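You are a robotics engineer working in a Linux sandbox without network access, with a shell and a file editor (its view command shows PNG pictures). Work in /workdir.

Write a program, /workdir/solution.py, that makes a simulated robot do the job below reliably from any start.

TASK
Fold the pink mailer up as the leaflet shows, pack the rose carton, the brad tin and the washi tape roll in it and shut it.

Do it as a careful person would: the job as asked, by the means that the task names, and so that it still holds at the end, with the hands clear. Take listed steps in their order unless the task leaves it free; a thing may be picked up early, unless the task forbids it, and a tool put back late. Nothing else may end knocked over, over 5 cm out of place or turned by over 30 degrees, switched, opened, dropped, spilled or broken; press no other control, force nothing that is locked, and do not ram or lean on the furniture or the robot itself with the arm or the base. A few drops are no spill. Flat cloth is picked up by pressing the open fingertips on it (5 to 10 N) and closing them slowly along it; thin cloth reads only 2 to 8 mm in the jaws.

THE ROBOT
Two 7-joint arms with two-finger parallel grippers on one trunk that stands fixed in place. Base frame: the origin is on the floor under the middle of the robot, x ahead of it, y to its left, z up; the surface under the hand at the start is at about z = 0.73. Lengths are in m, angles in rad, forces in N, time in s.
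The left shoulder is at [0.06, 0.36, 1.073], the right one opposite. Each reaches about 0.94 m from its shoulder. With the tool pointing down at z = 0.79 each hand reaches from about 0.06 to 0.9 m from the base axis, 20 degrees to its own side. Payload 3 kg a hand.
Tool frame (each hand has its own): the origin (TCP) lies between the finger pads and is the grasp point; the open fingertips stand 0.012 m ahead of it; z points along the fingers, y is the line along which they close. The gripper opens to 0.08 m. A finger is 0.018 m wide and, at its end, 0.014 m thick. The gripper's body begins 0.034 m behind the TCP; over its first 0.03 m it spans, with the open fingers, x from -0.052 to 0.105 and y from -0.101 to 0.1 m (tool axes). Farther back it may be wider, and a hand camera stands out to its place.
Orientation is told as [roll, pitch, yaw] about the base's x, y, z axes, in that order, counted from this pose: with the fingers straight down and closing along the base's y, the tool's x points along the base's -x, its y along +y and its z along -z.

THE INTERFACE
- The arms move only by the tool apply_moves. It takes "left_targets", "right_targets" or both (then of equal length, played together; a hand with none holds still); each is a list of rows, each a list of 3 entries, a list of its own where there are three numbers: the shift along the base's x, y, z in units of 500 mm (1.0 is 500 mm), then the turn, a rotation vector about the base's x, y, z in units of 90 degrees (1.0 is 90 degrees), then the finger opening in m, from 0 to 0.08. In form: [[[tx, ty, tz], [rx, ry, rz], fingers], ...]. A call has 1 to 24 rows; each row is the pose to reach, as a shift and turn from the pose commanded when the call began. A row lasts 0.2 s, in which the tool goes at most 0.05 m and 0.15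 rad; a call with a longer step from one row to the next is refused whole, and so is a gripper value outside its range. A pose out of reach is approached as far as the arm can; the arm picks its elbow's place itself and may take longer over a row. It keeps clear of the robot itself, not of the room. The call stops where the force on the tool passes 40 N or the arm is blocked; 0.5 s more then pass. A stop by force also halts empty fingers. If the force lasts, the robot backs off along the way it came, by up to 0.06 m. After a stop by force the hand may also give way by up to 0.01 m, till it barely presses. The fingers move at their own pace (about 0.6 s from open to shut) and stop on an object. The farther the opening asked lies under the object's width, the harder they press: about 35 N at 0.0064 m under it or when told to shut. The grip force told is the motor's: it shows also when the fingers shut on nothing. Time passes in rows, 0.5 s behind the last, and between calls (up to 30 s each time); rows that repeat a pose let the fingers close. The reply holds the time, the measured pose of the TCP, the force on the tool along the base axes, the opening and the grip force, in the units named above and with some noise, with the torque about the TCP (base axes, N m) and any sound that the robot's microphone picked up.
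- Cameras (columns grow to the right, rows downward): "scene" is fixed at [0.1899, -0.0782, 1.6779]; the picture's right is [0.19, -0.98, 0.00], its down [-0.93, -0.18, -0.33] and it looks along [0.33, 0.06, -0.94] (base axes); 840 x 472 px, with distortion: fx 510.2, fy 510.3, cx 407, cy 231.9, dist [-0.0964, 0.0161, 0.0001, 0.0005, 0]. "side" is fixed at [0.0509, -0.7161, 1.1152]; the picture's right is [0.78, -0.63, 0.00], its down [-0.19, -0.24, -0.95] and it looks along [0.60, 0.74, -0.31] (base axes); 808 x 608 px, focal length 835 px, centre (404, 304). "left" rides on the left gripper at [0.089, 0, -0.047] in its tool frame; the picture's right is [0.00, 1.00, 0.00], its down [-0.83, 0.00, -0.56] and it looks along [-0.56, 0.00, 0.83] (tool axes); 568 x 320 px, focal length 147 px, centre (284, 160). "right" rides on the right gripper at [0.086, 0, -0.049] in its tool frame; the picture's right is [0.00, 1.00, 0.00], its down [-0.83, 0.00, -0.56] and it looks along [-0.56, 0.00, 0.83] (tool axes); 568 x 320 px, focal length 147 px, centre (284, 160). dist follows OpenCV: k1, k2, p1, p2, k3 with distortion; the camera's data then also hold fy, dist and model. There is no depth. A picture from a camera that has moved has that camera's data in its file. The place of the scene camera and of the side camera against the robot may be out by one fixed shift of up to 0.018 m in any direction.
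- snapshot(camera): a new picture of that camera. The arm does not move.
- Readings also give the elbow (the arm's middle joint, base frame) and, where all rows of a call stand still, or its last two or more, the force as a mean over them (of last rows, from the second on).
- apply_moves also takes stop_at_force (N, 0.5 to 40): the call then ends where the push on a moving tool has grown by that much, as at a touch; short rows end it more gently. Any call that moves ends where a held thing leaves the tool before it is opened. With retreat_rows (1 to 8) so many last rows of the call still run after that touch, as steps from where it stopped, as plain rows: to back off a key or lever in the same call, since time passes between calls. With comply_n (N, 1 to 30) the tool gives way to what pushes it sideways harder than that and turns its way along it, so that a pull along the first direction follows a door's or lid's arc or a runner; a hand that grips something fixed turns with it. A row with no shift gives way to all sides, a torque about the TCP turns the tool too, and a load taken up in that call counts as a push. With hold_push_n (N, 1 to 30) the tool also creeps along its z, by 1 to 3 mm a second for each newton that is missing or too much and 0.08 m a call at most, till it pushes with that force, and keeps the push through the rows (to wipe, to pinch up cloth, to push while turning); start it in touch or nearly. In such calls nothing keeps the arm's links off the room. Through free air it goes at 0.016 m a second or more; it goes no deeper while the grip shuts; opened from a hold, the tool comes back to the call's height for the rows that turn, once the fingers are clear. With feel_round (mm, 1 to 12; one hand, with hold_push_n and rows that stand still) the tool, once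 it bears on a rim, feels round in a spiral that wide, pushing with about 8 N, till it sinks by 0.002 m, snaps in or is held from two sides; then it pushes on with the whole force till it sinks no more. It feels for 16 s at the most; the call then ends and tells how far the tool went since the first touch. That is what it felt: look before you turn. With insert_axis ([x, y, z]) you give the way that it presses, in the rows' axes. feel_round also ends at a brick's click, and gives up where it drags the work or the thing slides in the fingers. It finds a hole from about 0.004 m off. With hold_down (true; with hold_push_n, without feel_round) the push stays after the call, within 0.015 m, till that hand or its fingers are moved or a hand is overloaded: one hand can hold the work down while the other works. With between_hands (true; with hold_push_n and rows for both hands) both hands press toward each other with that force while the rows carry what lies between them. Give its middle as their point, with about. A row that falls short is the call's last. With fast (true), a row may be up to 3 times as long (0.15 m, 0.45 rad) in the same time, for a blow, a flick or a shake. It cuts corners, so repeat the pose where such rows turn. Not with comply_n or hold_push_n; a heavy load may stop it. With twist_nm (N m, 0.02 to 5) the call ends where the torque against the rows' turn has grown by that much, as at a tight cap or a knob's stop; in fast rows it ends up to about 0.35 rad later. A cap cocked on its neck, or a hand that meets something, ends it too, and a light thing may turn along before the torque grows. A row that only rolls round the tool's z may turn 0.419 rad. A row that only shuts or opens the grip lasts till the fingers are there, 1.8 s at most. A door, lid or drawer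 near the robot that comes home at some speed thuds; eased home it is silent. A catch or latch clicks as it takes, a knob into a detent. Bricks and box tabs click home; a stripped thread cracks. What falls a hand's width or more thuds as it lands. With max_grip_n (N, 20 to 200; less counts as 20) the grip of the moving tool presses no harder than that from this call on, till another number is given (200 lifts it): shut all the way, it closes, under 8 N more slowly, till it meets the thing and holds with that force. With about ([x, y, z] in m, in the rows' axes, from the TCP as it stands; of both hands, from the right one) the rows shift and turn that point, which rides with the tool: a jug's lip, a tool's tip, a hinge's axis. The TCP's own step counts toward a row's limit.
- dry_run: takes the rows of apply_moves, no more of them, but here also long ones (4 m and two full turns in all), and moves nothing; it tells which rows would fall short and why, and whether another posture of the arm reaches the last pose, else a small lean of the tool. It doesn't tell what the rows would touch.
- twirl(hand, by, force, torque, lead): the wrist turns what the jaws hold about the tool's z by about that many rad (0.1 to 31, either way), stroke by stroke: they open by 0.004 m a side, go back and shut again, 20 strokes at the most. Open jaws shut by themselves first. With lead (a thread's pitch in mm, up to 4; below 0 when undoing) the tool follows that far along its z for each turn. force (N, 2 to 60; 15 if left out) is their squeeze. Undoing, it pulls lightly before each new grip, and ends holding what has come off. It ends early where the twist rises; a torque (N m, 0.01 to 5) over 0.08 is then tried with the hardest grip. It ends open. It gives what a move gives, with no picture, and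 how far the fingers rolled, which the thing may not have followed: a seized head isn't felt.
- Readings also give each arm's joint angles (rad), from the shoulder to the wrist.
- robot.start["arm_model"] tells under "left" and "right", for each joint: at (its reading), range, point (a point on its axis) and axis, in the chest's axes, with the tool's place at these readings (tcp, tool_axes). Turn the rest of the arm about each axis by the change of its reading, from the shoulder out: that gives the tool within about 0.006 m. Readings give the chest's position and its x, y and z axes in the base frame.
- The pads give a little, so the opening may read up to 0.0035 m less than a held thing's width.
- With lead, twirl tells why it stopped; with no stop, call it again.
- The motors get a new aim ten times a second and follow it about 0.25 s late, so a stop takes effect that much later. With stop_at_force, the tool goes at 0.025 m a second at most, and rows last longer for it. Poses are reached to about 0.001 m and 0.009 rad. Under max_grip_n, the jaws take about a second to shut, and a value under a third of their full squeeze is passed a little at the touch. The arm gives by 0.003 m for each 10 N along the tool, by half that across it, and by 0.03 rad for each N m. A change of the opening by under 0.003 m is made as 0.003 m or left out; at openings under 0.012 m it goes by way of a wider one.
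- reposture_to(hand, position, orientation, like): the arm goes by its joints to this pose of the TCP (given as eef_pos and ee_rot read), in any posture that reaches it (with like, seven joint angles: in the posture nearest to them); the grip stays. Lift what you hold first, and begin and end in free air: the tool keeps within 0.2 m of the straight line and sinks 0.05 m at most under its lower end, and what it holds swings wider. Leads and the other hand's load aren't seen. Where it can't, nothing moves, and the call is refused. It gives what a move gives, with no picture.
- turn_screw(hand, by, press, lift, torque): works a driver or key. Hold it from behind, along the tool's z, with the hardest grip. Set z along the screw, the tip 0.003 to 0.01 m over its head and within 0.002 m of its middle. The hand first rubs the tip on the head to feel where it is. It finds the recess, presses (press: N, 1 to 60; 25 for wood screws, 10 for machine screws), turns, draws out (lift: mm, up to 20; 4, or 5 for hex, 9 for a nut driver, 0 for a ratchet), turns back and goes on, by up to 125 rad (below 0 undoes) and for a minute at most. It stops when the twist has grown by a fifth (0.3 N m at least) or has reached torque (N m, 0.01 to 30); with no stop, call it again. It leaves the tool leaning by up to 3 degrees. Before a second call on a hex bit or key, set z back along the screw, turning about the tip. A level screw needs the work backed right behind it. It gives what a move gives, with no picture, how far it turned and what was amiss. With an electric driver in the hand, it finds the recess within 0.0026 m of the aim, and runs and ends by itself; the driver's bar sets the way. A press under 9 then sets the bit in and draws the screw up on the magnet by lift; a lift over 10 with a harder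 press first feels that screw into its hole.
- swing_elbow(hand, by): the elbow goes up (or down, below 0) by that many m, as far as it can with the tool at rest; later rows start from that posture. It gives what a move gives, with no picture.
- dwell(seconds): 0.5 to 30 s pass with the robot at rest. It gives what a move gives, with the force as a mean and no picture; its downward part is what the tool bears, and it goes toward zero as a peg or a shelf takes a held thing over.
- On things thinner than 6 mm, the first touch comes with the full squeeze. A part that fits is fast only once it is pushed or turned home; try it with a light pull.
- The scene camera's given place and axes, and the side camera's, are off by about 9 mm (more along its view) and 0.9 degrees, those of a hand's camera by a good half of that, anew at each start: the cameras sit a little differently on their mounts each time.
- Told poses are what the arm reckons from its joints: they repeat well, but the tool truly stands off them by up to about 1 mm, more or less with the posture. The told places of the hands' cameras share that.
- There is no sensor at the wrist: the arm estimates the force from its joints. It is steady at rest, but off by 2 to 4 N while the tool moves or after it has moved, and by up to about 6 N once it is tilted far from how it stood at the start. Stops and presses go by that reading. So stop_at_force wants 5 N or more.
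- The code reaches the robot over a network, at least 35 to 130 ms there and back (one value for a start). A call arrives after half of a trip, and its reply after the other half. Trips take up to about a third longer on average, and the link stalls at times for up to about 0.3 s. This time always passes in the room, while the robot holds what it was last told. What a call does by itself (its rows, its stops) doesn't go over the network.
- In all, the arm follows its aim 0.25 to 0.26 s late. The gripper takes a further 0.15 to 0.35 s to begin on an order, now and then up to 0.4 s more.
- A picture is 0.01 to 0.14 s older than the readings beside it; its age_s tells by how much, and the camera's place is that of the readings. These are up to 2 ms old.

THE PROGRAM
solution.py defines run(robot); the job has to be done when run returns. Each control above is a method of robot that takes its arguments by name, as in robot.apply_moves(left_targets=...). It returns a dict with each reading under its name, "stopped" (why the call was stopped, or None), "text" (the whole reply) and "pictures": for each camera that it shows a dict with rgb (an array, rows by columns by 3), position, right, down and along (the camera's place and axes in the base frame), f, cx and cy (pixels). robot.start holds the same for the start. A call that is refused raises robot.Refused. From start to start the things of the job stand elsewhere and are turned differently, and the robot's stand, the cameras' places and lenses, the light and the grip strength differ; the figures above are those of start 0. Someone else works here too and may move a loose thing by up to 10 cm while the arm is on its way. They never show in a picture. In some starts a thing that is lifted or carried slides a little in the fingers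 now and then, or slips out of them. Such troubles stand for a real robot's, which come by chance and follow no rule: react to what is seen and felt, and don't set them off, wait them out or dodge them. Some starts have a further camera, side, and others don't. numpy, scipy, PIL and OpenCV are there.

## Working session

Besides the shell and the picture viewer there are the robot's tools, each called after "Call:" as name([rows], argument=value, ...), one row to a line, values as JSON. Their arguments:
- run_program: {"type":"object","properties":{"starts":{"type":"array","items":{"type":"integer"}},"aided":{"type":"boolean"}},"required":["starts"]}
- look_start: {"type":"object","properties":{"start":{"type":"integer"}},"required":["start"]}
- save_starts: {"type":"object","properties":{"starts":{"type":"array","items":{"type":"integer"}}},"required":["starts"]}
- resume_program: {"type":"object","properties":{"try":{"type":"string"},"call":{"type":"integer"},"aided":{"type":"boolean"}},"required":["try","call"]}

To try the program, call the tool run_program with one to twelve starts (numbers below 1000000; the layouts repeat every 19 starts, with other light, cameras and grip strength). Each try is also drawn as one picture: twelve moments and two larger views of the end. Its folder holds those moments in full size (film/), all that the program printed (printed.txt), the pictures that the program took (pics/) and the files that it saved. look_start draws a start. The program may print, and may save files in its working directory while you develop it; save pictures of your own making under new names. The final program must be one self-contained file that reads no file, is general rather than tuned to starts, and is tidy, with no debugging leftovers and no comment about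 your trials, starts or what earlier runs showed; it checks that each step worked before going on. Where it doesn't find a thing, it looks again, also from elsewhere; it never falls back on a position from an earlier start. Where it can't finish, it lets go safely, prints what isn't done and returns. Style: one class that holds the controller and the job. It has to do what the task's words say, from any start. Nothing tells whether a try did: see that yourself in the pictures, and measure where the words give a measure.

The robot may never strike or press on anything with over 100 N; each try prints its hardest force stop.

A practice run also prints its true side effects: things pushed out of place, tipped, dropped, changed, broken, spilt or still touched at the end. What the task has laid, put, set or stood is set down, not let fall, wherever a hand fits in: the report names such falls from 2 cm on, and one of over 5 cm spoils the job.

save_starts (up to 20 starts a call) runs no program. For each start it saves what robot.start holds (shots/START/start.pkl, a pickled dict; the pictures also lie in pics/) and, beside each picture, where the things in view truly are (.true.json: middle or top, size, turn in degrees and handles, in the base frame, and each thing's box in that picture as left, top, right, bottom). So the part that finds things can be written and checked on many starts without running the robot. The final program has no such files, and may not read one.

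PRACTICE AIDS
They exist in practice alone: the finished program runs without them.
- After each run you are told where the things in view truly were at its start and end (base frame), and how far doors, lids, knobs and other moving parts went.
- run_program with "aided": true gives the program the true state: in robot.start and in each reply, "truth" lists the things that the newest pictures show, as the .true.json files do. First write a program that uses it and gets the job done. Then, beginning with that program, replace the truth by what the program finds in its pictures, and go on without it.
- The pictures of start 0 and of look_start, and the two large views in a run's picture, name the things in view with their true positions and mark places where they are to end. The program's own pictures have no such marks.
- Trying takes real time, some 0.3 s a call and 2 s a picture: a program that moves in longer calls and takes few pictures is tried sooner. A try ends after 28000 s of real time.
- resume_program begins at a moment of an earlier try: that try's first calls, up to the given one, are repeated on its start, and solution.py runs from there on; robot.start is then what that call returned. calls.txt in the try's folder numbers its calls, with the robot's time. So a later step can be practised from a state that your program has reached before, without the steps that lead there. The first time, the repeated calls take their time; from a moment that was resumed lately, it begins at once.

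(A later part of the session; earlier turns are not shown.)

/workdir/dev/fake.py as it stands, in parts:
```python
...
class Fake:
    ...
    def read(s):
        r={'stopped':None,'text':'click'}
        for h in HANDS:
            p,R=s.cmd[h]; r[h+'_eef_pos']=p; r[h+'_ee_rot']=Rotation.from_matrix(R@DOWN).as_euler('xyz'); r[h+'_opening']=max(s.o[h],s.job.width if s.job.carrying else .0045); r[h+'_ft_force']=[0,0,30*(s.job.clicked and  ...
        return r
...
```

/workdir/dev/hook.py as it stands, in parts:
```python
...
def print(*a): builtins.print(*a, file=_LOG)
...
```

```bash
cd /workdir && for s in 20 30 35 37; do echo "=== $s"; sed -n '/raise the left wall/,$p' runs/066_start$s/log.txt | grep -v "seat:\|square_walls:[0-9]* l z" | cut -c1-250 | head -42; done
```

```text
=== 20
== #249 t=381 raise the left wall
  #255 t=383 carry 0.1s q=0.90  [500. -95. -90.]  moved [ 0.  0. -0.] err [-0.1  1.   0.2] |  | 
  #271 t=406 raise_side 0.2s q=0.87  [500. -96. -90.]  moved [ 0.1 -2.  -0.2] err [-0.2  1.6  0.1] | Lout 41 | Lout 41+6
== #271 t=406 raise the right wall
  #280 t=416 hold_front 0.1s q=0.85  [500. -96. -90.]  moved [ 0.2 -1.6 -0.1] err [-0.8 -1.1  0.2] | fro 77 | 
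  #288 t=423 carry 0.1s q=0.91  [500. -61. -92.]  moved [ 0. -1. -2.] err [ 0.  -0.8  0.2] |  | 
  #304 t=445 raise_side 0.2s q=0.88  [500. -61. -91.]  moved [-0.   0.8  0.8] err [ 0.6 -1.1 -0. ] | Rtop 1 | 
== #304 t=445 roll the right wall in
  #309 t=447 carry 0.1s q=0.89  [500. -61. -92.]  moved [-0.6  1.1 -1. ] err [ 0.3 -0.9  0.8] |  | 
   peek roll_side_in:1100 #315 [-0.3  1.9 -0.8] 0 fro 86.1 LFear 86.8 LBear 83.0 Lout 40.9 RFear 93.6 RBear 103.9 Rout 90.7 Rtop 69.8 Rinn 20.5 [-3. -1. 11.] [ 0. -4.  5.] l z44.5 o3.4 g29 r z52.0 o52.6 g1
   peek roll_side_in:1101 #319 [-0.3  1.9 -0.8] 0 fro 86.1 bac 71.8 LFear 86.8 LBear 83.0 Lout 40.9 RFear 89.8 RBear 103.4 Rout 90.3 Rtop 70.6 Rinn 18.1 [-2.  0. 11.] [ 1. -1.  3.] l z44.5 o3.4 g29 r z51.8 o57.7 g1
   #320 move_holder:794 l z44.1 o2.9 g28 [1 0 3] r z51.7 o57.8 g1 [ 0 -1  3]
   #321 move_holder:794 l z190.0 o29.9 g0 [-2  0  1] r z51.7 o57.7 g1 [ 1 -3  2]
   #322 swing_to:324 l z147.4 o29.9 g0 [-3  1  2] r z51.8 o57.7 g1 [ 1 -2  2]
   #323 swing_to:335 l z147.5 o77.2 g0 [-3  1  2] r z51.8 o57.7 g0 [ 2 -3  2]
  #326 t=464 square_walls 0.1s q=0.72  [500. -59. -90.]  moved [-0.3  2.9  1.2] err [ 0.5 -0.8  0.9] | fro 81 bac 72 | RFear 89+6 RBear 100-5
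   #327 pin_down:755 l z67.5 o77.0 g0 [-2  2  7] r z51.8 o57.7 g1 [ 2 -3  2]
   #328 creep:264 l z67.2 o76.9 g0 [-3  2 10] r z51.8 o57.7 g0 [ 2 -3  2]
   #329 creep:264 l z67.1 o76.9 g0 [-3  2 10] r z51.8 o57.7 g1 [ 2 -3  2]
   #330 creep:264 l z67.0 o76.8 g0 [-4  2 12] r z51.8 o57.7 g0 [ 2 -3  2]
   #331 creep:264 l z66.8 o76.7 g0 [-4  3 15] r z51.9 o57.7 g0 [ 2 -3  2]
   #332 creep:264 l z66.7 o76.6 g0 [-5  4 18] r z51.9 o57.7 g0 [ 2 -3  2]
   #333 creep:264 l z66.7 o76.6 g0 [-4  2 19] r z51.9 o57.7 g1 [ 2 -3  2]
   #334 creep:264 l z66.7 o76.6 g0 [-4  2 22] r z51.9 o57.7 g0 [ 2 -3  2]
   peek square_walls:1046 #338 [-0.5  0.8 -0.9] 0 fro 92.8 LFear 88.8 LBear 87.8 Lout 40.2 RFear 89.4 RBear 89.4 Rout 89.2 Rtop 73.1 Rinn 16.4 [-2.  2. 17.] [ 1. -3.  1.] l z61.3 o40.8 g4 r z51.7 o57.6 g0
   #339 force [16.  3.] [roll_side_in:1105 square_walls:1047]
   peek roll_side_in:1107 #344 [-0.5 -0.2 -0.9] 0 fro 89.6 LFear 86.2 LBear 85.2 Lout 40.2 RFear 89.5 RBear 89.5 Rout 89.8 Rtop 70.3 Rinn 108.1 [-2.  0. 16.] [ 2.  3. -0.] l z62.4 o47.3 g0 r z30.0 o10.3 g4
   peek spread_walls:1057 #359 [-0.5 -0.2 -0.9] 0 fro 81.7 LFear 84.0 LBear 83.1 Lout 36.3 RFear 89.5 RBear 89.5 Rout 89.8 Rtop 70.3 Rinn 108.2 [-3.  8. 10.] [ 2. -3. 11.] l z51.5 o55.8 g0 r z23.8 o10.6 g5
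   peek spread_walls:1058 #363 [-0.5 -0.2 -0.9] 0 fro 81.7 LFear 84.0 LBear 79.1 Lout 36.9 RFear 89.5 RBear 89.5 Rout 89.8 Rtop 70.3 Rinn 108.2 [-1.  1.  4.] [ 2. -2. 10.] l z51.5 o74.8 g0 r z23.8 o10.6 g5
roll the right wall in: the tab did not click home
   peek trouble #378 [ 0.5 -3.2 -0.9] 0 fro 81.7 bac 81.7 lid -48.0 LFear 84.0 RFear 89.4 RBear 89.4 Rout 89.6 Rtop 73.2 Rinn 105.7 [-2. -0.  2.] [ 2. -1. -1.] l z200.2 o79.8 g0 r z85.1 o55.4 g0
  #388 t=529 recover 0.4s q=0.92  [501. -63. -90.]  moved [ 0.5 -3.2 -0.9] err [-0.3 -0.1  0.6] | LBear 75 Lwin -2 Lout 37 Ltop 1 Linn 1 RFear 89 RBear 89 Rwin -0 Rout 90 Rtop 73 Rinn 106 | RFear 89+5 RBear 89+5 Rtop 73-15 Rinn 106-44
  #393 t=533 hold_front 0.1s q=0.82  [501. -63. -90.]  moved [ 0.3  0.1 -0.6] err [-0.4 -0.8  0.7] | fro 82 | Rout 90+4 Rtop 73-11
  #400 t=540 carry 0.1s q=0.78  [501. -64. -91.]  moved [ 0.4 -0.2 -1.7] err [ 0.3  1.  -0.3] |  | RFear 89+5 Rtop 75-13 Rinn 104-42
   #401 move_holder:794 l z44.2 o2.9 g29 [ 0 -1  3] r z199.3 o80.0 g0 [ 2 -1  1]
   #402 move_holder:794 l z190.1 o29.9 g0 [-1 -1  1] r z199.3 o80.0 g0 [ 1 -2  1]
   #403 swing_to:324 l z146.6 o29.9 g0 [-2  0  2] r z199.3 o80.0 g0 [ 2 -2  0]
   #404 swing_to:335 l z146.5 o68.9 g0 [-1  0  2] r z199.3 o80.0 g0 [ 2 -2  0]
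  #407 t=546 square_walls 0.1s q=0.86  [501. -63. -89.]  moved [-0.3  0.   2.3] err [-0.4 -0.3 -0.1] | fro 82 bac 82 | Rtop 75-12
   #408 pin_down:755 l z66.4 o65.8 g0 [0 1 7] r z199.4 o80.0 g0 [ 2 -2  1]
   #409 creep:264 l z66.2 o65.8 g0 [-1  1 10] r z199.4 o80.0 g0 [ 2 -2  1]
   #410 creep:264 l z66.1 o65.6 g0 [-1  2 12] r z199.4 o80.0 g0 [ 2 -2  1]
=== 30
== #199 t=319 raise the left wall
  #205 t=322 carry 0.1s q=0.84  [ 496. -277.  -90.]  moved [ 1. -2.  0.] err [-1.   2.1 -0.2] |  | 
  #221 t=346 raise_side 0.2s q=0.80  [ 496. -276.  -90.]  moved [ 1.  -1.1  0.2] err [-0.6  1.2 -0.1] | Lout 41 | Lout 41+6
== #221 t=346 raise the right wall
  #230 t=357 hold_front 0.1s q=0.82  [ 496. -276.  -89.]  moved [ 0.6 -1.2  1.1] err [-1.  -0.9 -0.4] | fro 77 | 
  #238 t=364 carry 0.1s q=0.79  [ 495. -170.  -92.]  moved [ 0.  0. -2.] err [ 0.  -0.4  0.3] |  | 
  #254 t=387 raise_side 0.1s q=0.77  [ 496. -170.  -92.]  moved [ 1.   0.4 -0.3] err [-0.6 -1.6  0.5] | Rtop 1 | Rtop 1-8
== #254 t=387 roll the right wall in
  #259 t=389 carry 0.1s q=0.78  [ 496. -170.  -92.]  moved [ 0.6  1.6 -0.5] err [-0.7 -2.1  0.6] |  | Rout 42+6
   peek roll_side_in:1100 #265 [0.7 2.1 0.4] 0 fro 86.0 LFear 87.1 LBear 82.5 Lout 41.0 RFear 96.6 RBear 104.8 Rout 90.8 Rtop 70.0 Rinn 20.4 [ 1. -4.  7.] [ 1. -2.  4.] l z45.2 o3.4 g26 r z52.1 o52.5 g0
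   peek roll_side_in:1101 #269 [0.7 2.1 0.4] 0 fro 86.0 bac 72.1 LFear 87.1 LBear 82.5 Lout 40.9 RFear 89.8 RBear 103.0 Rout 90.3 Rtop 70.1 Rinn 18.0 [ 1. -3.  8.] [2. 1. 2.] l z45.2 o3.4 g26 r z52.0 o57.8 g1
   #270 move_holder:794 l z44.5 o2.9 g26 [ 2 -2  1] r z52.0 o57.8 g1 [1 1 2]
   #271 move_holder:794 l z190.3 o29.8 g0 [-1  3 -2] r z51.9 o57.5 g1 [1 0 2]
   #272 swing_to:324 l z147.2 o29.8 g0 [0 0 0] r z52.0 o57.8 g1 [1 1 2]
   #273 swing_to:335 l z147.1 o76.4 g0 [ 2 -1  0] r z52.0 o57.8 g0 [1 0 2]
  #276 t=406 square_walls 0.1s q=0.75  [ 496. -168.  -90.]  moved [0.7 4.1 1.4] err [ 0.9 -2.5  0.4] | fro 80 bac 72 | RFear 91+4 RBear 100-5
   #277 pin_down:755 l z68.2 o76.2 g0 [0 0 3] r z52.0 o57.5 g0 [1 0 2]
   #278 creep:264 l z68.1 o76.2 g0 [0 1 5] r z52.0 o57.5 g1 [1 0 2]
   #279 creep:264 l z67.9 o76.0 g0 [-1  2  7] r z52.1 o57.5 g0 [2 0 2]
   #280 creep:264 l z67.8 o76.2 g0 [0 1 9] r z52.1 o57.5 g1 [2 0 2]
   #281 creep:264 l z67.7 o75.8 g0 [-1  4 11] r z52.2 o57.8 g1 [2 0 2]
   #282 creep:264 l z67.4 o76.0 g0 [ 0  2 13] r z52.2 o57.5 g0 [2 0 2]
   #283 creep:264 l z67.4 o75.8 g0 [ 0  2 15] r z52.2 o57.5 g0 [2 0 2]
   #284 creep:264 l z67.4 o75.6 g0 [ 0  3 17] r z52.2 o57.5 g0 [2 0 2]
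   #285 creep:264 l z67.3 o75.6 g0 [-1  3 20] r z52.2 o57.5 g1 [2 0 2]
   peek square_walls:1046 #289 [-0.9  2.5 -0.4] 0 fro 92.8 LFear 90.1 LBear 87.7 Lout 40.0 RFear 89.4 RBear 89.4 Rout 89.1 Rtop 73.6 Rinn 15.3 [-3. -0. 15.] [1. 0. 1.] l z62.1 o41.8 g5 r z52.0 o57.5 g0
   #290 force [15.  2.] [roll_side_in:1105 square_walls:1047]
   #292 STOP stopped in row 2 (left hand): the force on the tool passed its limit at 40 N (the readings are from after the stop); the commanded pose is now the mea [roll_side_in:1107]
roll the right wall in: stopped in row 2 (left hand): the force on the tool passed its limit at 40 N (the readings are from after the stop); the commanded pose is now the measured one
   peek trouble #295 [-0.9  0.5 -0.4] 0 fro 90.1 LFear 86.9 LBear 83.7 Lout 40.0 RFear 89.4 RBear 89.3 Rout 88.8 Rtop 98.2 Rinn 59.5 [1. 0. 3.] [0. 0. 0.] l z64.2 o48.5 g0 r z31.1 o24.6 g1
  #305 t=442 recover 0.4s q=0.90  [ 490. -169.  -88.]  moved [-6.9  1.5  1.6] err [ 0.7 -0.8  0.2] | LBear 83 Lwin -1 Lout 40 Ltop 1 Linn 1 RFear 88 RBear 82 Rwin -0 Rout 50 Rtop 55 Rinn 29 | RFear 88+7 RBear 82+11 Rtop 55+9 Rinn 29-10
  #310 t=446 hold_front 0.1s q=0.85  [ 490. -169.  -88.]  moved [-0.7  0.8 -0.2] err [-0.6 -1.8  0.3] | fro 77 | Rtop 55+8 Rinn 29-11
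  #318 t=453 carry 0.1s q=0.79  [ 495. -169.  -92.]  moved [ 0.  1. -2.] err [-0.3 -1.6  0.3] |  | RFear 88+7 RBear 82+11 Rinn 29-11
   #321 STOP stopped in row 17 (right hand): the force on the tool passed its limit at 50 N (the readings are from after the stop); the commanded pose is now the m [roll_side_in:1100]
roll the right wall in: stopped in row 17 (right hand): the force on the tool passed its limit at 50 N (the readings are from after the stop); the commanded pose is now the measured one
   peek trouble #324 [3.3 5.6 0.7] 0 fro 86.0 LFear 84.4 LBear 82.6 Lout 39.6 RFear 87.7 RBear 81.1 Rout 51.0 Rtop 71.1 Rinn 25.1 [ 0.  2. -3.] [ 1. -1.  2.] l z44.3 o3.4 g26 r z71.9 o52.3 g0
  #334 t=474 recover 0.4s q=0.88  [ 497. -164.  -91.]  moved [2.3 6.6 0.7] err [-0.1 -0.7 -0.6] | LFear 84 LBear 82 Lwin -1 Lout 40 Ltop 1 Linn 1 RBear 81 Rwin -0 Rout 50 Rtop 55 Rinn 26 | RBear 81+13 Rtop 55+6 Rinn 26-6
  #339 t=478 hold_front 0.1s q=0.81  [ 497. -164.  -91.]  moved [0.1 0.7 0.6] err [-0.8 -2.2 -0.3] | fro 77 | Rtop 55+5 Rinn 26-6
  #346 t=484 carry 0.1s q=0.78  [ 496. -166.  -93.]  moved [-0.2  0.2 -1.7] err [ 0.  -2.3  0.2] |  | RFear 88+7 RBear 81+13 Rinn 26-7
   #349 STOP stopped in row 17 (right hand): the force on the tool passed its limit at 60 N (the readings are from after the stop); the commanded pose is now the m [roll_side_in:1100]
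roll the right wall in: stopped in row 17 (right hand): the force on the tool passed its limit at 60 N (the readings are from after the stop); the commanded pose is now the measured one
   peek trouble #352 [4.  6.3 0.8] 0 fro 85.6 LFear 84.4 LBear 82.5 Lout 39.3 RFear 87.7 RBear 78.5 Rout 50.8 Rtop 84.2 Rinn 22.2 [ 2.  3. -0.] [ 0. -4.  3.] l z44.2 o3.4 g26 r z71.6 o51.9 g0
=== 35
== #210 t=333 raise the left wall
  #215 t=335 carry 0.1s q=0.78  [495. -61. -90.]  moved [ 1.2 -1.8  0.4] err [-1.1  1.8 -0.4] |  | 
  #231 t=358 raise_side 0.2s q=0.72  [495. -61. -90.]  moved [ 1.1 -1.8  0.4] err [-0.1  2.2 -0.8] | Lout 42 | Lout 42+5
== #231 t=358 raise the right wall
  #240 t=369 hold_front 0.2s q=0.83  [495. -61. -90.]  moved [ 0.1 -2.2  0.8] err [-0.1  0.6 -0.3] | fro 76 | Ltop 1+6
  #247 t=375 carry 0.1s q=0.74  [494. -63. -92.]  moved [-0.9 -2.6 -1.7] err [ 0.3 -0.  -0.5] |  | Ltop 1+6
  #263 t=397 raise_side 0.2s q=0.68  [494. -63. -92.]  moved [-0.3  0.   0.5] err [ 0.3 -3.2  0.1] | Rtop 1 | Ltop 1+6
== #263 t=397 roll the right wall in
  #269 t=400 carry 0.1s q=0.74  [494. -57. -91.]  moved [-1.  3. -1.] err [ 0.6 -3.3  0.8] |  | Ltop 1+6
   peek roll_side_in:1100 #275 [-0.6  3.3 -0.8] 0 fro 86.5 LFear 86.1 LBear 82.9 Lout 41.0 RFear 91.9 RBear 104.2 Rout 90.6 Rtop 71.2 Rinn 18.2 [-0. -0.  8.] [ 1. -1.  3.] l z44.5 o3.4 g23 r z52.5 o52.2 g0
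   peek roll_side_in:1101 #279 [-0.6  3.3 -0.8] 0 fro 86.6 bac 73.0 LFear 86.1 LBear 82.9 Lout 41.0 RFear 89.7 RBear 103.2 Rout 90.2 Rtop 71.7 Rinn 15.8 [ 0. -0.  8.] [3. 1. 2.] l z44.5 o3.4 g23 r z52.2 o57.6 g0
   #280 move_holder:794 l z44.2 o2.8 g23 [1 0 0] r z52.3 o57.6 g0 [4 1 2]
   #281 move_holder:794 l z190.0 o29.8 g0 [0 0 0] r z52.3 o57.6 g1 [2 0 3]
   #282 swing_to:324 l z146.9 o29.8 g0 [0 1 1] r z52.2 o57.6 g1 [1 1 3]
   #283 swing_to:335 l z147.0 o74.0 g0 [ 0  0 -1] r z52.3 o57.6 g1 [2 1 2]
  #286 t=417 square_walls 0.1s q=0.71  [494. -55. -89.]  moved [-0.6  5.3  1.2] err [ 1.1 -1.9  0.6] | fro 81 bac 73 | RFear 90+5 RBear 100-5 Rtop 73-4 Rinn 16+5
   #287 pin_down:755 l z67.7 o73.8 g0 [0 0 5] r z52.3 o57.6 g0 [2 1 2]
   #288 creep:264 l z67.5 o73.6 g0 [0 0 8] r z52.3 o57.6 g0 [3 1 2]
   #289 creep:264 l z67.4 o73.6 g0 [ 1  0 10] r z52.3 o57.6 g1 [2 0 2]
   #290 creep:264 l z67.4 o75.2 g0 [-1  2 12] r z52.3 o57.6 g1 [3 1 3]
   #291 creep:264 l z67.4 o75.2 g0 [-2  2 15] r z52.2 o57.6 g1 [3 1 3]
   #292 creep:264 l z67.4 o75.2 g0 [-2  2 17] r z52.2 o57.6 g0 [3 1 3]
   #293 creep:264 l z67.4 o75.2 g0 [-2  2 17] r z52.2 o57.6 g0 [4 1 3]
   #294 creep:264 l z67.3 o75.0 g0 [ 0  1 21] r z52.2 o57.6 g0 [3 1 3]
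   peek square_walls:1046 #298 [-1.1  1.9 -0.6] 0 fro 92.8 LFear 87.7 LBear 87.7 Lout 37.5 RFear 89.4 RBear 89.4 Rout 88.7 Rtop 75.1 Rinn 13.8 [-2.  1. 16.] [2. 1. 2.] l z61.8 o41.6 g6 r z51.9 o57.4 g0
   #299 force [17.  3.] [roll_side_in:1105 square_walls:1047]
   #301 STOP stopped in row 11 (right hand): the held thing left the tool; the commanded pose is now the measured one [roll_side_in:1107]
   #302 STOP stopped in row 5 (right hand): the held thing left the tool; the commanded pose is now the measured one [roll_side_in:1107]
   peek roll_side_in:1107 #306 [-1.1  1.9 -0.6] 0 fro 90.2 LFear 85.9 LBear 85.4 Lout 37.5 RFear 89.5 RBear 89.5 Rout 89.8 Rtop 70.4 Rinn 107.9 [ 1. -2. 16.] [0. 5. 3.] l z63.0 o47.6 g0 r z30.9 o10.2 g5
   peek spread_walls:1057 #322 [-1.1  0.9  0.4] 0 fro 90.1 bac 81.7 LFear 84.8 LBear 83.1 Lout 34.1 RFear 89.5 RBear 89.5 Rout 89.8 Rtop 70.4 Rinn 108.1 [-0. -0.  2.] [-2.  3. 14.] l z49.1 o55.6 g0 r z24.0 o10.4 g5
   peek spread_walls:1058 #326 [-1.1  0.9  0.4] 0 fro 81.7 bac 81.7 LFear 84.8 LBear 83.1 Lout 34.0 RFear 89.4 RBear 89.4 Rout 89.8 Rtop 70.4 Rinn 108.1 [ 1. -1.  1.] [-1.  3. 14.] l z48.8 o75.2 g0 r z24.0 o10.4 g5
roll the right wall in: the tab did not click home
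   peek trouble #340 [-2.1 -4.1  0.4] 0 fro 76.5 bac 80.5 lid -49.5 LFear 77.7 RFear 83.5 RBear 82.7 Rout 51.5 Rtop 53.1 Rinn 61.7 [ 0. -2. -1.] [1. 1. 0.] l z200.0 o80.0 g0 r z85.7 o54.6 g0
  #350 t=483 recover 0.4s q=0.84  [493. -61. -88.]  moved [-2.1 -4.1  0.4] err [0.5 0.1 0.1] | LBear 80 Lwin -2 Lout 33 Ltop 0 Linn 0 RFear 84 RBear 83 Rwin -0 Rout 52 Rtop 53 Rinn 62 | RFear 84+12 RBear 83+13 Rout 52-6
  #355 t=487 hold_front 0.2s q=0.75  [493. -61. -88.]  moved [-0.5 -0.1 -0.1] err [-0.  -0.9  0. ] | fro 76 | 
  #362 t=494 carry 0.1s q=0.75  [493. -62. -90.]  moved [ 0.  -0.1 -2. ] err [-0.6 -1.6  0.1] |  | RFear 84+12 RBear 83+13
   #363 move_holder:794 l z44.1 o2.8 g23 [ 2 -1  0] r z200.3 o79.6 g0 [ 1  0 -1]
   #364 move_holder:794 l z190.1 o29.8 g0 [0 0 0] r z200.2 o79.6 g0 [1 0 0]
   #365 swing_to:324 l z146.8 o29.8 g0 [-1  0  0] r z200.3 o79.6 g0 [1 1 0]
   #366 swing_to:335 l z146.8 o70.0 g0 [0 1 1] r z200.3 o79.6 g0 [1 1 0]
  #369 t=501 square_walls 0.1s q=0.82  [493. -60. -88.]  moved [0.6 3.6 1.9] err [ 0.  -0.9 -0.1] | fro 76 bac 78 | 
   #370 pin_down:755 l z67.7 o73.8 g0 [1 1 5] r z200.3 o79.6 g0 [1 0 0]
=== 37
== #254 t=375 raise the left wall
  #260 t=378 carry 0.1s q=0.84  [ 491. -225.  -90.]  moved [ 1.  0. -0.] err [-0.9  0.5  0.1] |  | 
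  #276 t=401 raise_side 0.2s q=0.80  [ 491. -225.  -90.]  moved [ 0.9 -0.5 -0.1] err [-0.9  0.6 -0. ] | Lout 41 | Lout 41+5
== #276 t=401 raise the right wall
  #285 t=411 hold_front 0.1s q=0.86  [ 491. -225.  -90.]  moved [ 0.9 -0.6  0. ] err [-0.9 -0.8  0.7] | fro 77 | 
  #293 t=418 carry 0.1s q=0.86  [ 489. -141.  -92.]  moved [-1. -1. -2.] err [-0.9 -0.   0.1] |  | 
  #309 t=440 raise_side 0.2s q=0.79  [ 489. -141.  -92.]  moved [ 0.9  0.  -0.1] err [ 0.2 -0.5  0.4] | Rtop 1 | Rtop 1-8
== #309 t=440 roll the right wall in
  #314 t=442 carry 0.1s q=0.82  [ 489. -140.  -92.]  moved [-0.2  1.5 -0.4] err [ 0.2 -1.   0.3] |  | Rtop 1-8
   peek roll_side_in:1100 #320 [ 0.8 -0.  -0.3] 0 fro 86.0 LFear 87.5 LBear 82.7 Lout 41.1 RFear 93.6 RBear 103.6 Rout 90.7 Rtop 70.6 Rinn 19.5 [-2.  1.  8.] [-1. -1.  5.] l z44.3 o3.2 g32 r z52.4 o52.2 g0
   peek roll_side_in:1101 #324 [ 0.8 -0.  -0.3] 0 fro 86.1 bac 72.7 LFear 87.5 LBear 82.7 Lout 41.2 RFear 90.5 RBear 103.3 Rout 90.5 Rtop 70.5 Rinn 16.8 [-0.  1.  9.] [-0. -0.  3.] l z44.2 o3.2 g32 r z52.4 o57.4 g0
   #325 move_holder:794 l z43.7 o2.8 g31 [0 0 1] r z52.5 o57.6 g1 [0 0 3]
   #326 move_holder:794 l z190.4 o29.8 g0 [0 2 1] r z52.4 o57.6 g0 [-1  1  4]
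   #327 swing_to:324 l z147.1 o29.8 g0 [0 1 4] r z52.4 o57.6 g1 [0 1 2]
   #328 swing_to:335 l z147.4 o77.0 g0 [-2  2  3] r z52.4 o57.6 g1 [0 0 2]
  #331 t=458 square_walls 0.1s q=0.80  [ 489. -139.  -90.]  moved [-0.2  2.   1.7] err [ 0.8 -0.7 -0. ] | fro 80 bac 73 | RFear 90+5 RBear 100-5 Rtop 72-4
   #332 pin_down:755 l z67.4 o76.8 g0 [-2  2  5] r z52.4 o57.6 g0 [0 0 2]
   #333 creep:264 l z67.3 o76.8 g0 [-3  2  6] r z52.5 o57.6 g0 [0 0 2]
   #334 creep:264 l z67.1 o76.8 g0 [-3  2  7] r z52.5 o57.6 g0 [0 0 2]
   #335 creep:264 l z66.8 o76.8 g0 [-4  1 10] r z52.5 o57.6 g1 [1 0 2]
   #336 creep:264 l z66.6 o76.6 g0 [-5  3 13] r z52.6 o57.6 g0 [1 0 2]
   #337 creep:264 l z66.5 o76.4 g0 [-5  3 15] r z52.6 o57.6 g0 [1 0 2]
   #338 creep:264 l z66.5 o76.6 g0 [-5  3 15] r z52.6 o57.6 g1 [1 0 2]
   #339 creep:264 l z66.5 o76.6 g0 [-4  3 17] r z52.6 o57.6 g0 [1 0 3]
   #340 creep:264 l z66.5 o76.4 g0 [-4  4 20] r z52.6 o57.6 g0 [1 0 3]
   #341 creep:264 l z66.4 o76.4 g0 [-4  4 22] r z52.7 o57.6 g0 [1 0 3]
   peek square_walls:1046 #345 [ 0.2  0.7 -1. ] 0 fro 92.8 LFear 90.6 LBear 87.8 Lout 38.8 RFear 89.4 RBear 89.4 Rout 88.9 Rtop 74.3 Rinn 14.1 [-3.  0. 21.] [0. 0. 2.] l z60.7 o40.8 g5 r z52.4 o57.6 g0
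   #346 force [16.  2.] [roll_side_in:1105 square_walls:1047]
   peek roll_side_in:1107 #351 [ 0.2  0.7 -1. ] 0 fro 89.9 LFear 87.9 LBear 83.7 Lout 38.8 RFear 89.5 RBear 89.5 Rout 89.7 Rtop 70.6 Rinn 107.0 [-0.  2. 16.] [1. 4. 4.] l z61.8 o46.4 g0 r z31.6 o10.8 g6
   peek spread_walls:1057 #366 [-0.8 -1.3  0. ] 0 fro 81.7 LFear 84.3 LBear 82.8 Lout 34.6 RFear 89.5 RBear 89.4 Rout 89.7 Rtop 70.5 Rinn 107.3 [-1.  8.  9.] [ 1. -2. 12.] l z50.5 o55.8 g0 r z23.8 o10.8 g6
   peek spread_walls:1058 #370 [-0.8 -1.3  0. ] 0 fro 81.6 LFear 76.4 LBear 74.4 Lout 35.1 RFear 89.6 RBear 89.6 Rout 89.7 Rtop 70.6 Rinn 107.3 [-1.  4.  3.] [ 0. -2. 11.] l z51.0 o74.8 g0 r z23.8 o10.8 g5
roll the right wall in: the tab did not click home
   peek trouble #385 [-0.8 -3.3  0. ] 0 fro 81.6 bac 81.6 lid -48.1 RFear 89.4 RBear 89.4 Rout 89.6 Rtop 70.2 Rinn 107.3 [-1.  2.  2.] [ 0. -0.  1.] l z199.7 o79.8 g0 r z85.0 o54.8 g0
  #395 t=522 recover 0.4s q=0.88  [ 489. -143.  -90.]  moved [-0.8 -3.3  0. ] err [-0.1 -0.1  0. ] | LFear 76 LBear 73 Lwin -2 Ltop 1 Linn 1 RFear 89 RBear 89 Rwin 0 Rout 90 Rtop 70 Rinn 107 | LFear 76+9 LBear 73+10 RFear 89-13 RBear 89-13 Rtop 70-12
  #400 t=526 hold_front 0.1s q=0.81  [ 489. -143.  -90.]  moved [ 0.1  0.1 -0. ] err [ 0.  -0.4  0.2] | fro 82 | LFear 76+9 Rout 90+4 Rtop 70-8
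  #407 t=532 carry 0.1s q=0.82  [ 489. -144.  -91.]  moved [-0.  -0.6 -1.2] err [-0.2 -0.7 -0.3] |  | LFear 78+7 RFear 89-11 Rtop 70-8 Rinn 107-45
   #408 move_holder:794 l z43.9 o2.8 g31 [-1  0  2] r z200.1 o79.8 g0 [1 0 1]
   #409 move_holder:794 l z190.3 o29.8 g0 [-1  2  1] r z200.1 o79.8 g0 [1 0 1]
   #410 swing_to:324 l z146.5 o29.8 g0 [-1  2  2] r z200.1 o79.8 g0 [1 0 2]
   #411 swing_to:335 l z146.5 o68.0 g0 [-2  1  3] r z200.1 o79.8 g0 [1 0 2]
  #414 t=539 square_walls 0.1s q=0.85  [ 488. -143.  -90.]  moved [-0.8  1.7  1.3] err [-0.1 -0.6  0.5] | fro 81 bac 82 | Rtop 70-7
   #415 pin_down:755 l z66.3 o67.8 g0 [-1  3  7] r z200.2 o79.8 g0 [1 0 2]
```

```bash
cd /workdir && echo "=== 19"; sed -n '/roll the left wall/,$p' runs/066_start19/log.txt | grep -v "seat:\|square_walls:[0-9]* l z" | cut -c1-200 | head -50
```

```text
=== 19
== #317 t=470 roll the left wall in
  #322 t=474 hold_front 0.1s q=0.82  [ 496. -187.  -90.]  moved [ 0.5 -1.5  0.4] err [-0.4  2.3 -0.4] | fro 90 | 
  #330 t=482 carry 1.0s q=0.56  [ 494. -276.  -90.] tilt 1 moved [-1. -1. -0.] err [-1.   3.4  0.1] |  | lid -48+4
   peek roll_side_in:1100 #336 [ 2.  -3.4 -0.1] 0 fro 88.6 LFear 90.0 LBear 90.0 Lout 90.5 Ltop 79.3 Linn 9.8 RFear 89.4 RBear 89.4 Rout 89.4 Rtop 89.7 Rinn 89.5 [-1.  1.  1.] [-1.  2. 10.] l z52.0 o5
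   peek roll_side_in:1101 #340 [ 2.  -3.4 -0.1] 0 fro 88.5 LFear 90.0 LBear 90.0 Lout 90.4 Ltop 78.5 Linn 8.2 RFear 89.4 RBear 89.4 Rout 89.4 Rtop 89.7 Rinn 89.5 [-1.  0.  0.] [-2.  1. 10.] l z51.7 o5
   #342 STOP stopped in row 15 (left hand): the held thing left the tool; the commanded pose is now the measured one [roll_side_in:1107]
   peek roll_side_in:1107 #346 [ 1.  -2.4 -0.1] 0 fro 88.5 LFear 89.5 LBear 89.5 Lout 89.6 Ltop 79.7 Linn 100.6 RFear 89.4 RBear 89.4 Rout 89.4 Rtop 89.7 Rinn 89.5 [-1. -4. -0.] [-2.  7. 10.] l z30.4 
   #348 heard: click
  #367 t=527 roll_side_in 1.2s q=0.59  [ 495. -277.  -90.] tilt 1 moved [ 2.  -4.4 -0.1] err [-0.5  3.3 -0.4] |  | 
  #372 t=531 carry 1.0s q=0.61  [ 480. -194.  -90.] tilt 1 moved [ 0. -4. -0.] err [-0.7  4.4  0.1] |  | 
== #375 t=538 pack the rose carton
  #380 spot 400 roll err[-0.4, 0.7, -0.0, 0.0] carton err[0.3, -0.7, -2.0, 0.5] tin err[-0.2, -0.4, -0.0, 0.0]
  #386 spot 280 tin err[-1.2, 2.3, -0.0, 0.0] carton err[1.1, 1.5, -2.0, 0.5]
  #395 t=560 set_down 0.1s q=0.82  [ 480. -194.  -90.]  moved [ 0.7 -4.4 -0.1] err [1.  2.4 0.1] |  | 
  #408 spot 200  MISSING ['rose carton']
  #413 spot 400 roll err[-0.0, 1.0, -0.0, 0.0] tin err[0.0, 0.1, -0.0, 0.0]
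  #418 spot 400  MISSING ['rose carton']
  #423 spot 400 roll err[-0.2, 0.1, -0.0, 0.0] MISSING ['rose carton', 'brad tin']
  #428 spot 400 roll err[0.2, 0.4, -0.0, 0.0] tin err[0.3, -0.3, -0.0, 0.0]
  #433 spot 400 
  #438 spot 400 roll err[-1.2, 1.7, -0.0, 0.0] tin err[-1.2, 0.3, -0.0, 0.0]
  #443 spot 400  MISSING ['rose carton']
  #448 spot 400  MISSING ['rose carton']
pack the rose carton: the rose carton was not found
   peek trouble #451 [-2.  14.6 -0.1] 0 fro 89.3 bac 89.3 lid -47.2 Ltop 89.1 RFear 89.4 RBear 89.4 Rout 89.4 Rtop 89.7 Rinn 89.5 [-9. 19. -0.] [  8. -18.   1.] l z252.7 o80.0 g0 r z200.6 o80.0 g0
  #460 t=639 recover 0.2s q=0.81  [ 479. -177.  -90.]  moved [-2.  14.6 -0.1] err [ 0.3  0.9 -0.4] |  | 
  #465 spot 400 roll err[-0.2, 0.8, -0.0, 0.0] tin err[-0.1, 0.1, -0.0, 0.0]
  #470 spot 400  MISSING ['rose carton']
  #475 spot 400 roll err[-0.3, -0.0, -0.0, 0.0] MISSING ['rose carton', 'brad tin']
  #480 spot 400 roll err[-0.4, 0.6, -0.0, 0.0] tin err[-0.1, -0.1, -0.0, 0.0]
  #485 spot 400 
  #490 spot 400 roll err[-2.3, 5.3, -0.0, 0.0] carton err[73.9, 331.4, -43.0, -6.5] MISSING ['brad tin']
  #496 spot 280 tin err[-0.2, 1.0, -0.0, 0.0] MISSING ['washi tape roll']
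pack the rose carton: the rose carton is no longer where it was
   peek trouble #499 [-0.3 -0.9  0.4] 0 bac 89.3 lid -47.2 RFear 89.4 RBear 89.4 Rout 89.4 Rtop 89.7 Rinn 89.5 [-1. -0. -1.] [-1.  1.  2.] l z84.7 o57.9 g0 r z199.7 o80.0 g0
  #509 t=688 recover 0.2s q=0.84  [ 479. -177.  -90.]  moved [-0.3 -0.9  0.4] err [ 0.   0.7 -0.5] |  | 
  #514 spot 400 roll err[-0.4, 0.6, -0.0, 0.0] tin err[-0.2, -0.1, -0.0, 0.0]
  #519 spot 400  MISSING ['rose carton']
  #524 spot 400 roll err[-0.6, -0.4, -0.0, 0.0] MISSING ['rose carton', 'brad tin']
  #529 spot 400 roll err[-0.2, 0.8, -0.0, 0.0] tin err[-0.2, 0.1, -0.0, 0.0]
  #534 spot 400 
  #539 spot 400 tin err[-1.6, 0.5, -0.0, 0.0] MISSING ['washi tape roll']
  #544 spot 400  MISSING ['rose carton']
  #549 spot 400  MISSING ['rose carton']
pack the rose carton: the rose carton was not found
   peek trouble #552 [-0.  -0.7  0.5] 0 fro 89.3 bac 89.3 lid -47.2 Ltop 89.1 RFear 89.4 RBear 89.4 Rout 89.4 Rtop 89.7 Rinn 89.5 [-6. 15.  0.] [  6. -12.  -1.] l z253.3 o80.0 g0 r z200.0 o80.0 g0
  #561 t=742 recover 0.2s q=0.79  [ 479. -177.  -90.]  moved [-0.  -0.7  0.5] err [ 0.1  1.1 -0.4] |  | 
  #566 spot 400 roll err[-0.5, 0.5, -0.0, 0.0] tin err[-0.3, -0.4, -0.0, 0.0]
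  #571 spot 400  MISSING ['rose carton']
  #576 spot 400 roll err[-0.5, 0.1, -0.0, 0.0] MISSING ['brad tin']
```

```bash
cd /workdir && python3 - <<'EOF'
import glob,re
for d in sorted(glob.glob('runs/06[3456]_*')):
    try: L=open(d+'/log.txt').read().split('\n')
    except: continue
    for i,l in enumerate(L):
        m=re.search(r'([LR])out (\d+\.?\d*) \1top (\d+\.?\d*) \1inn (\d+\.?\d*)',l)
        if 'peek roll_side_in' in l:
            for m in re.finditer(r'([LR])out (\d+\.?\d*) \1top (\d+\.?\d*) \1inn (\d+\.?\d*)',l):
                o,t,n=map(float,m.groups()[1:])
                h='l' if m.group(1)=='L' else 'r'
                z=re.search(h+r' z(\S+) o(\S+) g(\S+)',l)
                if o+t+n>255 and z and float(z.group(1))<36:
                    nxt=' '.join(L[i+1:i+30]); nxt=nxt[:nxt.find('peek roll_side_in')] if 'peek roll_side_in' in nxt else nxt
                    c=re.search(r'#(\d+) heard: click',nxt)
                    print(d[5:],l.split()[2],m.group(1),o,t,n,'hd %.1f'%(o+t+n),z.group(0),re.findall(r'(?:fro|bac) \S+',l),'CLICK '+c.group(1) if c else '-')
EOF
grep -n "seat:" runs/066_start19/log.txt | head -24 | cut -c1-110;  grep -n "seat:" runs/066_start37/log.txt | head -14 | cut -c1-110
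```

```text
065_start10 #344 R 90.0 70.2 109.9 hd 270.1 r z30.6 o9.6 g1 ['fro 91.6'] -
065_start10 #535 R 90.6 51.9 124.1 hd 266.6 r z29.4 o10.8 g7 ['fro 91.8'] -
065_start11 #330 R 90.0 71.2 108.9 hd 270.1 r z31.6 o9.1 g30 ['fro 91.5'] -
065_start11 #445 R 90.0 69.5 110.4 hd 269.9 r z29.9 o9.6 g2 ['fro 91.6'] CLICK 450
065_start14 #320 R 90.0 69.1 111.0 hd 270.1 r z29.6 o9.2 g20 ['fro 91.6'] -
065_start14 #404 R 90.5 53.1 123.0 hd 266.6 r z29.9 o11.1 g4 ['fro 91.7'] -
065_start14 #485 R 90.6 51.2 124.3 hd 266.1 r z30.0 o11.4 g8 ['fro 91.8'] -
065_start14 #578 R 90.6 48.0 125.7 hd 264.3 r z30.2 o12.5 g8 ['fro 91.8'] -
065_start14 #676 R 90.5 52.0 123.9 hd 266.4 r z29.7 o11.2 g5 ['fro 91.8'] -
065_start14 #759 R 90.5 56.5 121.4 hd 268.4 r z29.9 o10.1 g4 ['fro 91.7'] -
065_start16 #347 R 90.0 69.2 110.8 hd 270.0 r z31.1 o9.5 g28 ['fro 91.6'] -
065_start16 #459 R 89.7 79.2 101.0 hd 269.9 r z29.8 o10.1 g1 ['fro 91.0'] CLICK 461
065_start16 #510 L 89.7 77.5 102.9 hd 270.1 l z30.2 o9.5 g32 ['fro 88.4'] CLICK 513
065_start17 #320 R 89.7 78.4 102.0 hd 270.1 r z29.5 o9.6 g2 ['fro 91.4'] CLICK 321
065_start17 #372 L 89.7 77.9 101.9 hd 269.5 l z30.3 o10.5 g1 ['fro 88.0'] CLICK 373
065_start4 #380 R 89.8 70.3 108.4 hd 268.5 r z30.1 o11.1 g3 ['fro 91.6'] -
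065_start4 #517 R 89.7 79.8 100.6 hd 270.1 r z30.2 o9.2 g20 ['fro 91.4'] CLICK 520
065_start6 #308 R 90.0 69.7 110.0 hd 269.7 r z29.7 o9.6 g1 ['fro 90.2'] CLICK 314
065_start6 #360 L 89.8 75.1 105.1 hd 270.0 l z30.2 o9.6 g4 ['fro 88.2'] CLICK 364
065_start7 #314 R 90.0 70.0 110.1 hd 270.1 r z30.8 o9.2 g30 ['fro 91.6'] -
065_start7 #422 R 89.8 70.1 108.3 hd 268.2 r z29.9 o12.5 g1 ['fro 91.6'] -
065_start7 #483 R 89.9 69.7 109.7 hd 269.3 r z30.0 o9.6 g2 ['fro 91.6'] -
065_start7 #561 R 90.0 69.8 110.2 hd 270.0 r z29.8 o9.6 g2 ['fro 91.6'] -
065_start9 #295 R 90.0 69.8 110.3 hd 270.1 r z30.3 o9.2 g22 ['fro 91.6'] -
066_start19 #294 R 89.7 77.3 103.0 hd 270.0 r z29.8 o9.6 g3 ['fro 91.2'] CLICK 295
066_start19 #346 L 89.6 79.7 100.6 hd 269.9 l z30.4 o9.6 g4 ['fro 88.5'] CLICK 348
066_start20 #344 R 89.8 70.3 108.1 hd 268.2 r z30.0 o10.3 g4 ['fro 89.6'] -
066_start20 #435 R 89.6 79.5 100.9 hd 270.0 r z29.5 o9.6 g1 ['fro 86.1'] CLICK 437
066_start21 #350 R 89.7 77.9 102.5 hd 270.1 r z30.3 o9.6 g3 ['fro 89.0'] CLICK 351
066_start21 #401 L 89.7 75.9 103.4 hd 269.0 l z30.1 o10.1 g0 ['fro 88.1'] CLICK 402
066_start35 #306 R 89.8 70.4 107.9 hd 268.1 r z30.9 o10.2 g5 ['fro 90.2'] -
066_start35 #508 R 89.8 70.3 108.4 hd 268.5 r z30.5 o10.2 g3 ['fro 91.6'] CLICK 532
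066_start37 #351 R 89.7 70.6 107.0 hd 267.3 r z31.6 o10.8 g6 ['fro 89.9'] -
066_start37 #442 R 89.9 71.2 108.9 hd 270.0 r z29.2 o9.6 g4 ['fro 86.7'] CLICK 444
54:   #295 seat:1088 l z62.6 o44.8 g0 [ 0  1 16] r z29.3 o9.9 g4 [0 0 5]
55:   #296 seat:1088 l z62.5 o45.1 g0 [ 0  0 15] r z27.8 o9.9 g4 [-1  0  6]
56:   #297 seat:1088 l z62.5 o45.1 g0 [ 0  0 16] r z26.0 o9.9 g4 [-1  1  6]
57:   #298 seat:1088 l z62.5 o45.1 g0 [ 0  0 16] r z24.3 o9.9 g4 [0 3 6]
58:   #299 seat:1088 l z62.5 o45.1 g0 [ 0  0 16] r z22.7 o9.9 g3 [-1  3  8]
59:   #300 seat:1088 l z62.5 o45.1 g0 [ 0  0 16] r z22.3 o9.9 g4 [-2  2 12]
60:   #301 seat:1088 l z62.5 o45.1 g0 [ 0  0 16] r z21.7 o9.9 g3 [-3  2 14]
61:   #302 seat:1088 l z62.5 o45.1 g0 [ 0  0 15] r z21.5 o9.9 g4 [-2  0 15]
62:   #303 seat:1088 l z62.5 o45.1 g0 [ 0  0 15] r z21.4 o9.9 g4 [-3  0 18]
63:   #304 seat:1089 l z62.4 o45.1 g0 [ 0  1 16] r z21.4 o9.9 g4 [1 1 7]
72:   #347 seat:1088 l z30.3 o9.6 g4 [-1 -4  2] r z44.3 o2.9 g41 [-1  7 10]
74:   #348 seat:1088 l z29.9 o9.6 g4 [-2 -3  5] r z44.3 o2.9 g42 [-1  7  9]
75:   #349 seat:1088 l z28.0 o9.6 g4 [-1 -2  5] r z44.2 o2.9 g42 [-1  7  9]
76:   #350 seat:1088 l z26.2 o9.6 g4 [-1 -2  6] r z44.2 o2.9 g42 [-1  7  9]
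77:   #351 seat:1088 l z24.4 o9.6 g4 [ 0 -2  6] r z44.2 o2.9 g42 [-1  7 10]
78:   #352 seat:1088 l z22.6 o9.6 g3 [ 1 -3  7] r z44.2 o2.9 g42 [-1  7  8]
79:   #353 seat:1088 l z22.6 o9.6 g4 [ 0 -2 10] r z44.2 o2.9 g42 [-1  7 10]
80:   #354 seat:1088 l z22.4 o9.6 g4 [-1 -1 12] r z44.1 o2.9 g42 [0 7 7]
81:   #355 seat:1088 l z22.1 o9.6 g5 [-1  0 14] r z44.1 o2.9 g42 [-1  6  9]
82:   #356 seat:1088 l z21.9 o9.6 g4 [-2  0 15] r z44.1 o2.9 g42 [-1  6  9]
83:   #357 seat:1089 l z21.8 o9.6 g4 [ 1 -3  7] r z44.1 o2.9 g42 [-1  7  8]
58:   #352 seat:1088 l z61.9 o46.4 g0 [ 0  2 16] r z31.3 o10.8 g5 [0 6 8]
59:   #353 seat:1088 l z61.8 o46.4 g0 [ 0  2 16] r z29.6 o10.8 g6 [-1  5  9]
60:   #354 seat:1088 l z61.8 o46.4 g0 [ 0  2 16] r z27.5 o11.0 g6 [-1  5  9]
61:   #355 seat:1088 l z61.8 o46.4 g0 [ 0  2 16] r z26.2 o11.0 g6 [1 6 9]
62:   #356 seat:1088 l z61.8 o46.4 g0 [ 0  2 15] r z24.4 o11.0 g7 [ 2  4 10]
63:   #357 seat:1088 l z61.9 o46.4 g0 [ 0  2 16] r z23.9 o10.8 g6 [ 0  3 15]
64:   #358 seat:1088 l z61.9 o46.4 g0 [ 0  2 16] r z23.8 o10.8 g6 [ 0  2 16]
65:   #359 seat:1088 l z61.9 o46.4 g0 [ 0  2 16] r z23.8 o10.8 g6 [-1  2 20]
66:   #360 seat:1088 l z61.9 o46.4 g0 [ 0  2 15] r z23.8 o10.8 g6 [-2  2 23]
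67:   #361 seat:1089 l z61.8 o46.4 g0 [ 0  2 16] r z23.8 o10.8 g6 [ 2  3 12]
70:   #371 seat:1088 l z51.0 o74.8 g0 [-1  4  3] r z23.7 o10.8 g6 [-1 -2 16]
71:   #372 seat:1088 l z51.0 o74.8 g0 [-1  4  3] r z23.7 o10.8 g6 [-2 -2 18]
72:   #373 seat:1088 l z51.0 o74.8 g0 [-1  3  3] r z23.7 o10.8 g6 [-2 -3 20]
73:   #374 seat:1088 l z51.0 o74.8 g0 [-1  3  3] r z23.7 o10.8 g6 [-3 -2 25]
```

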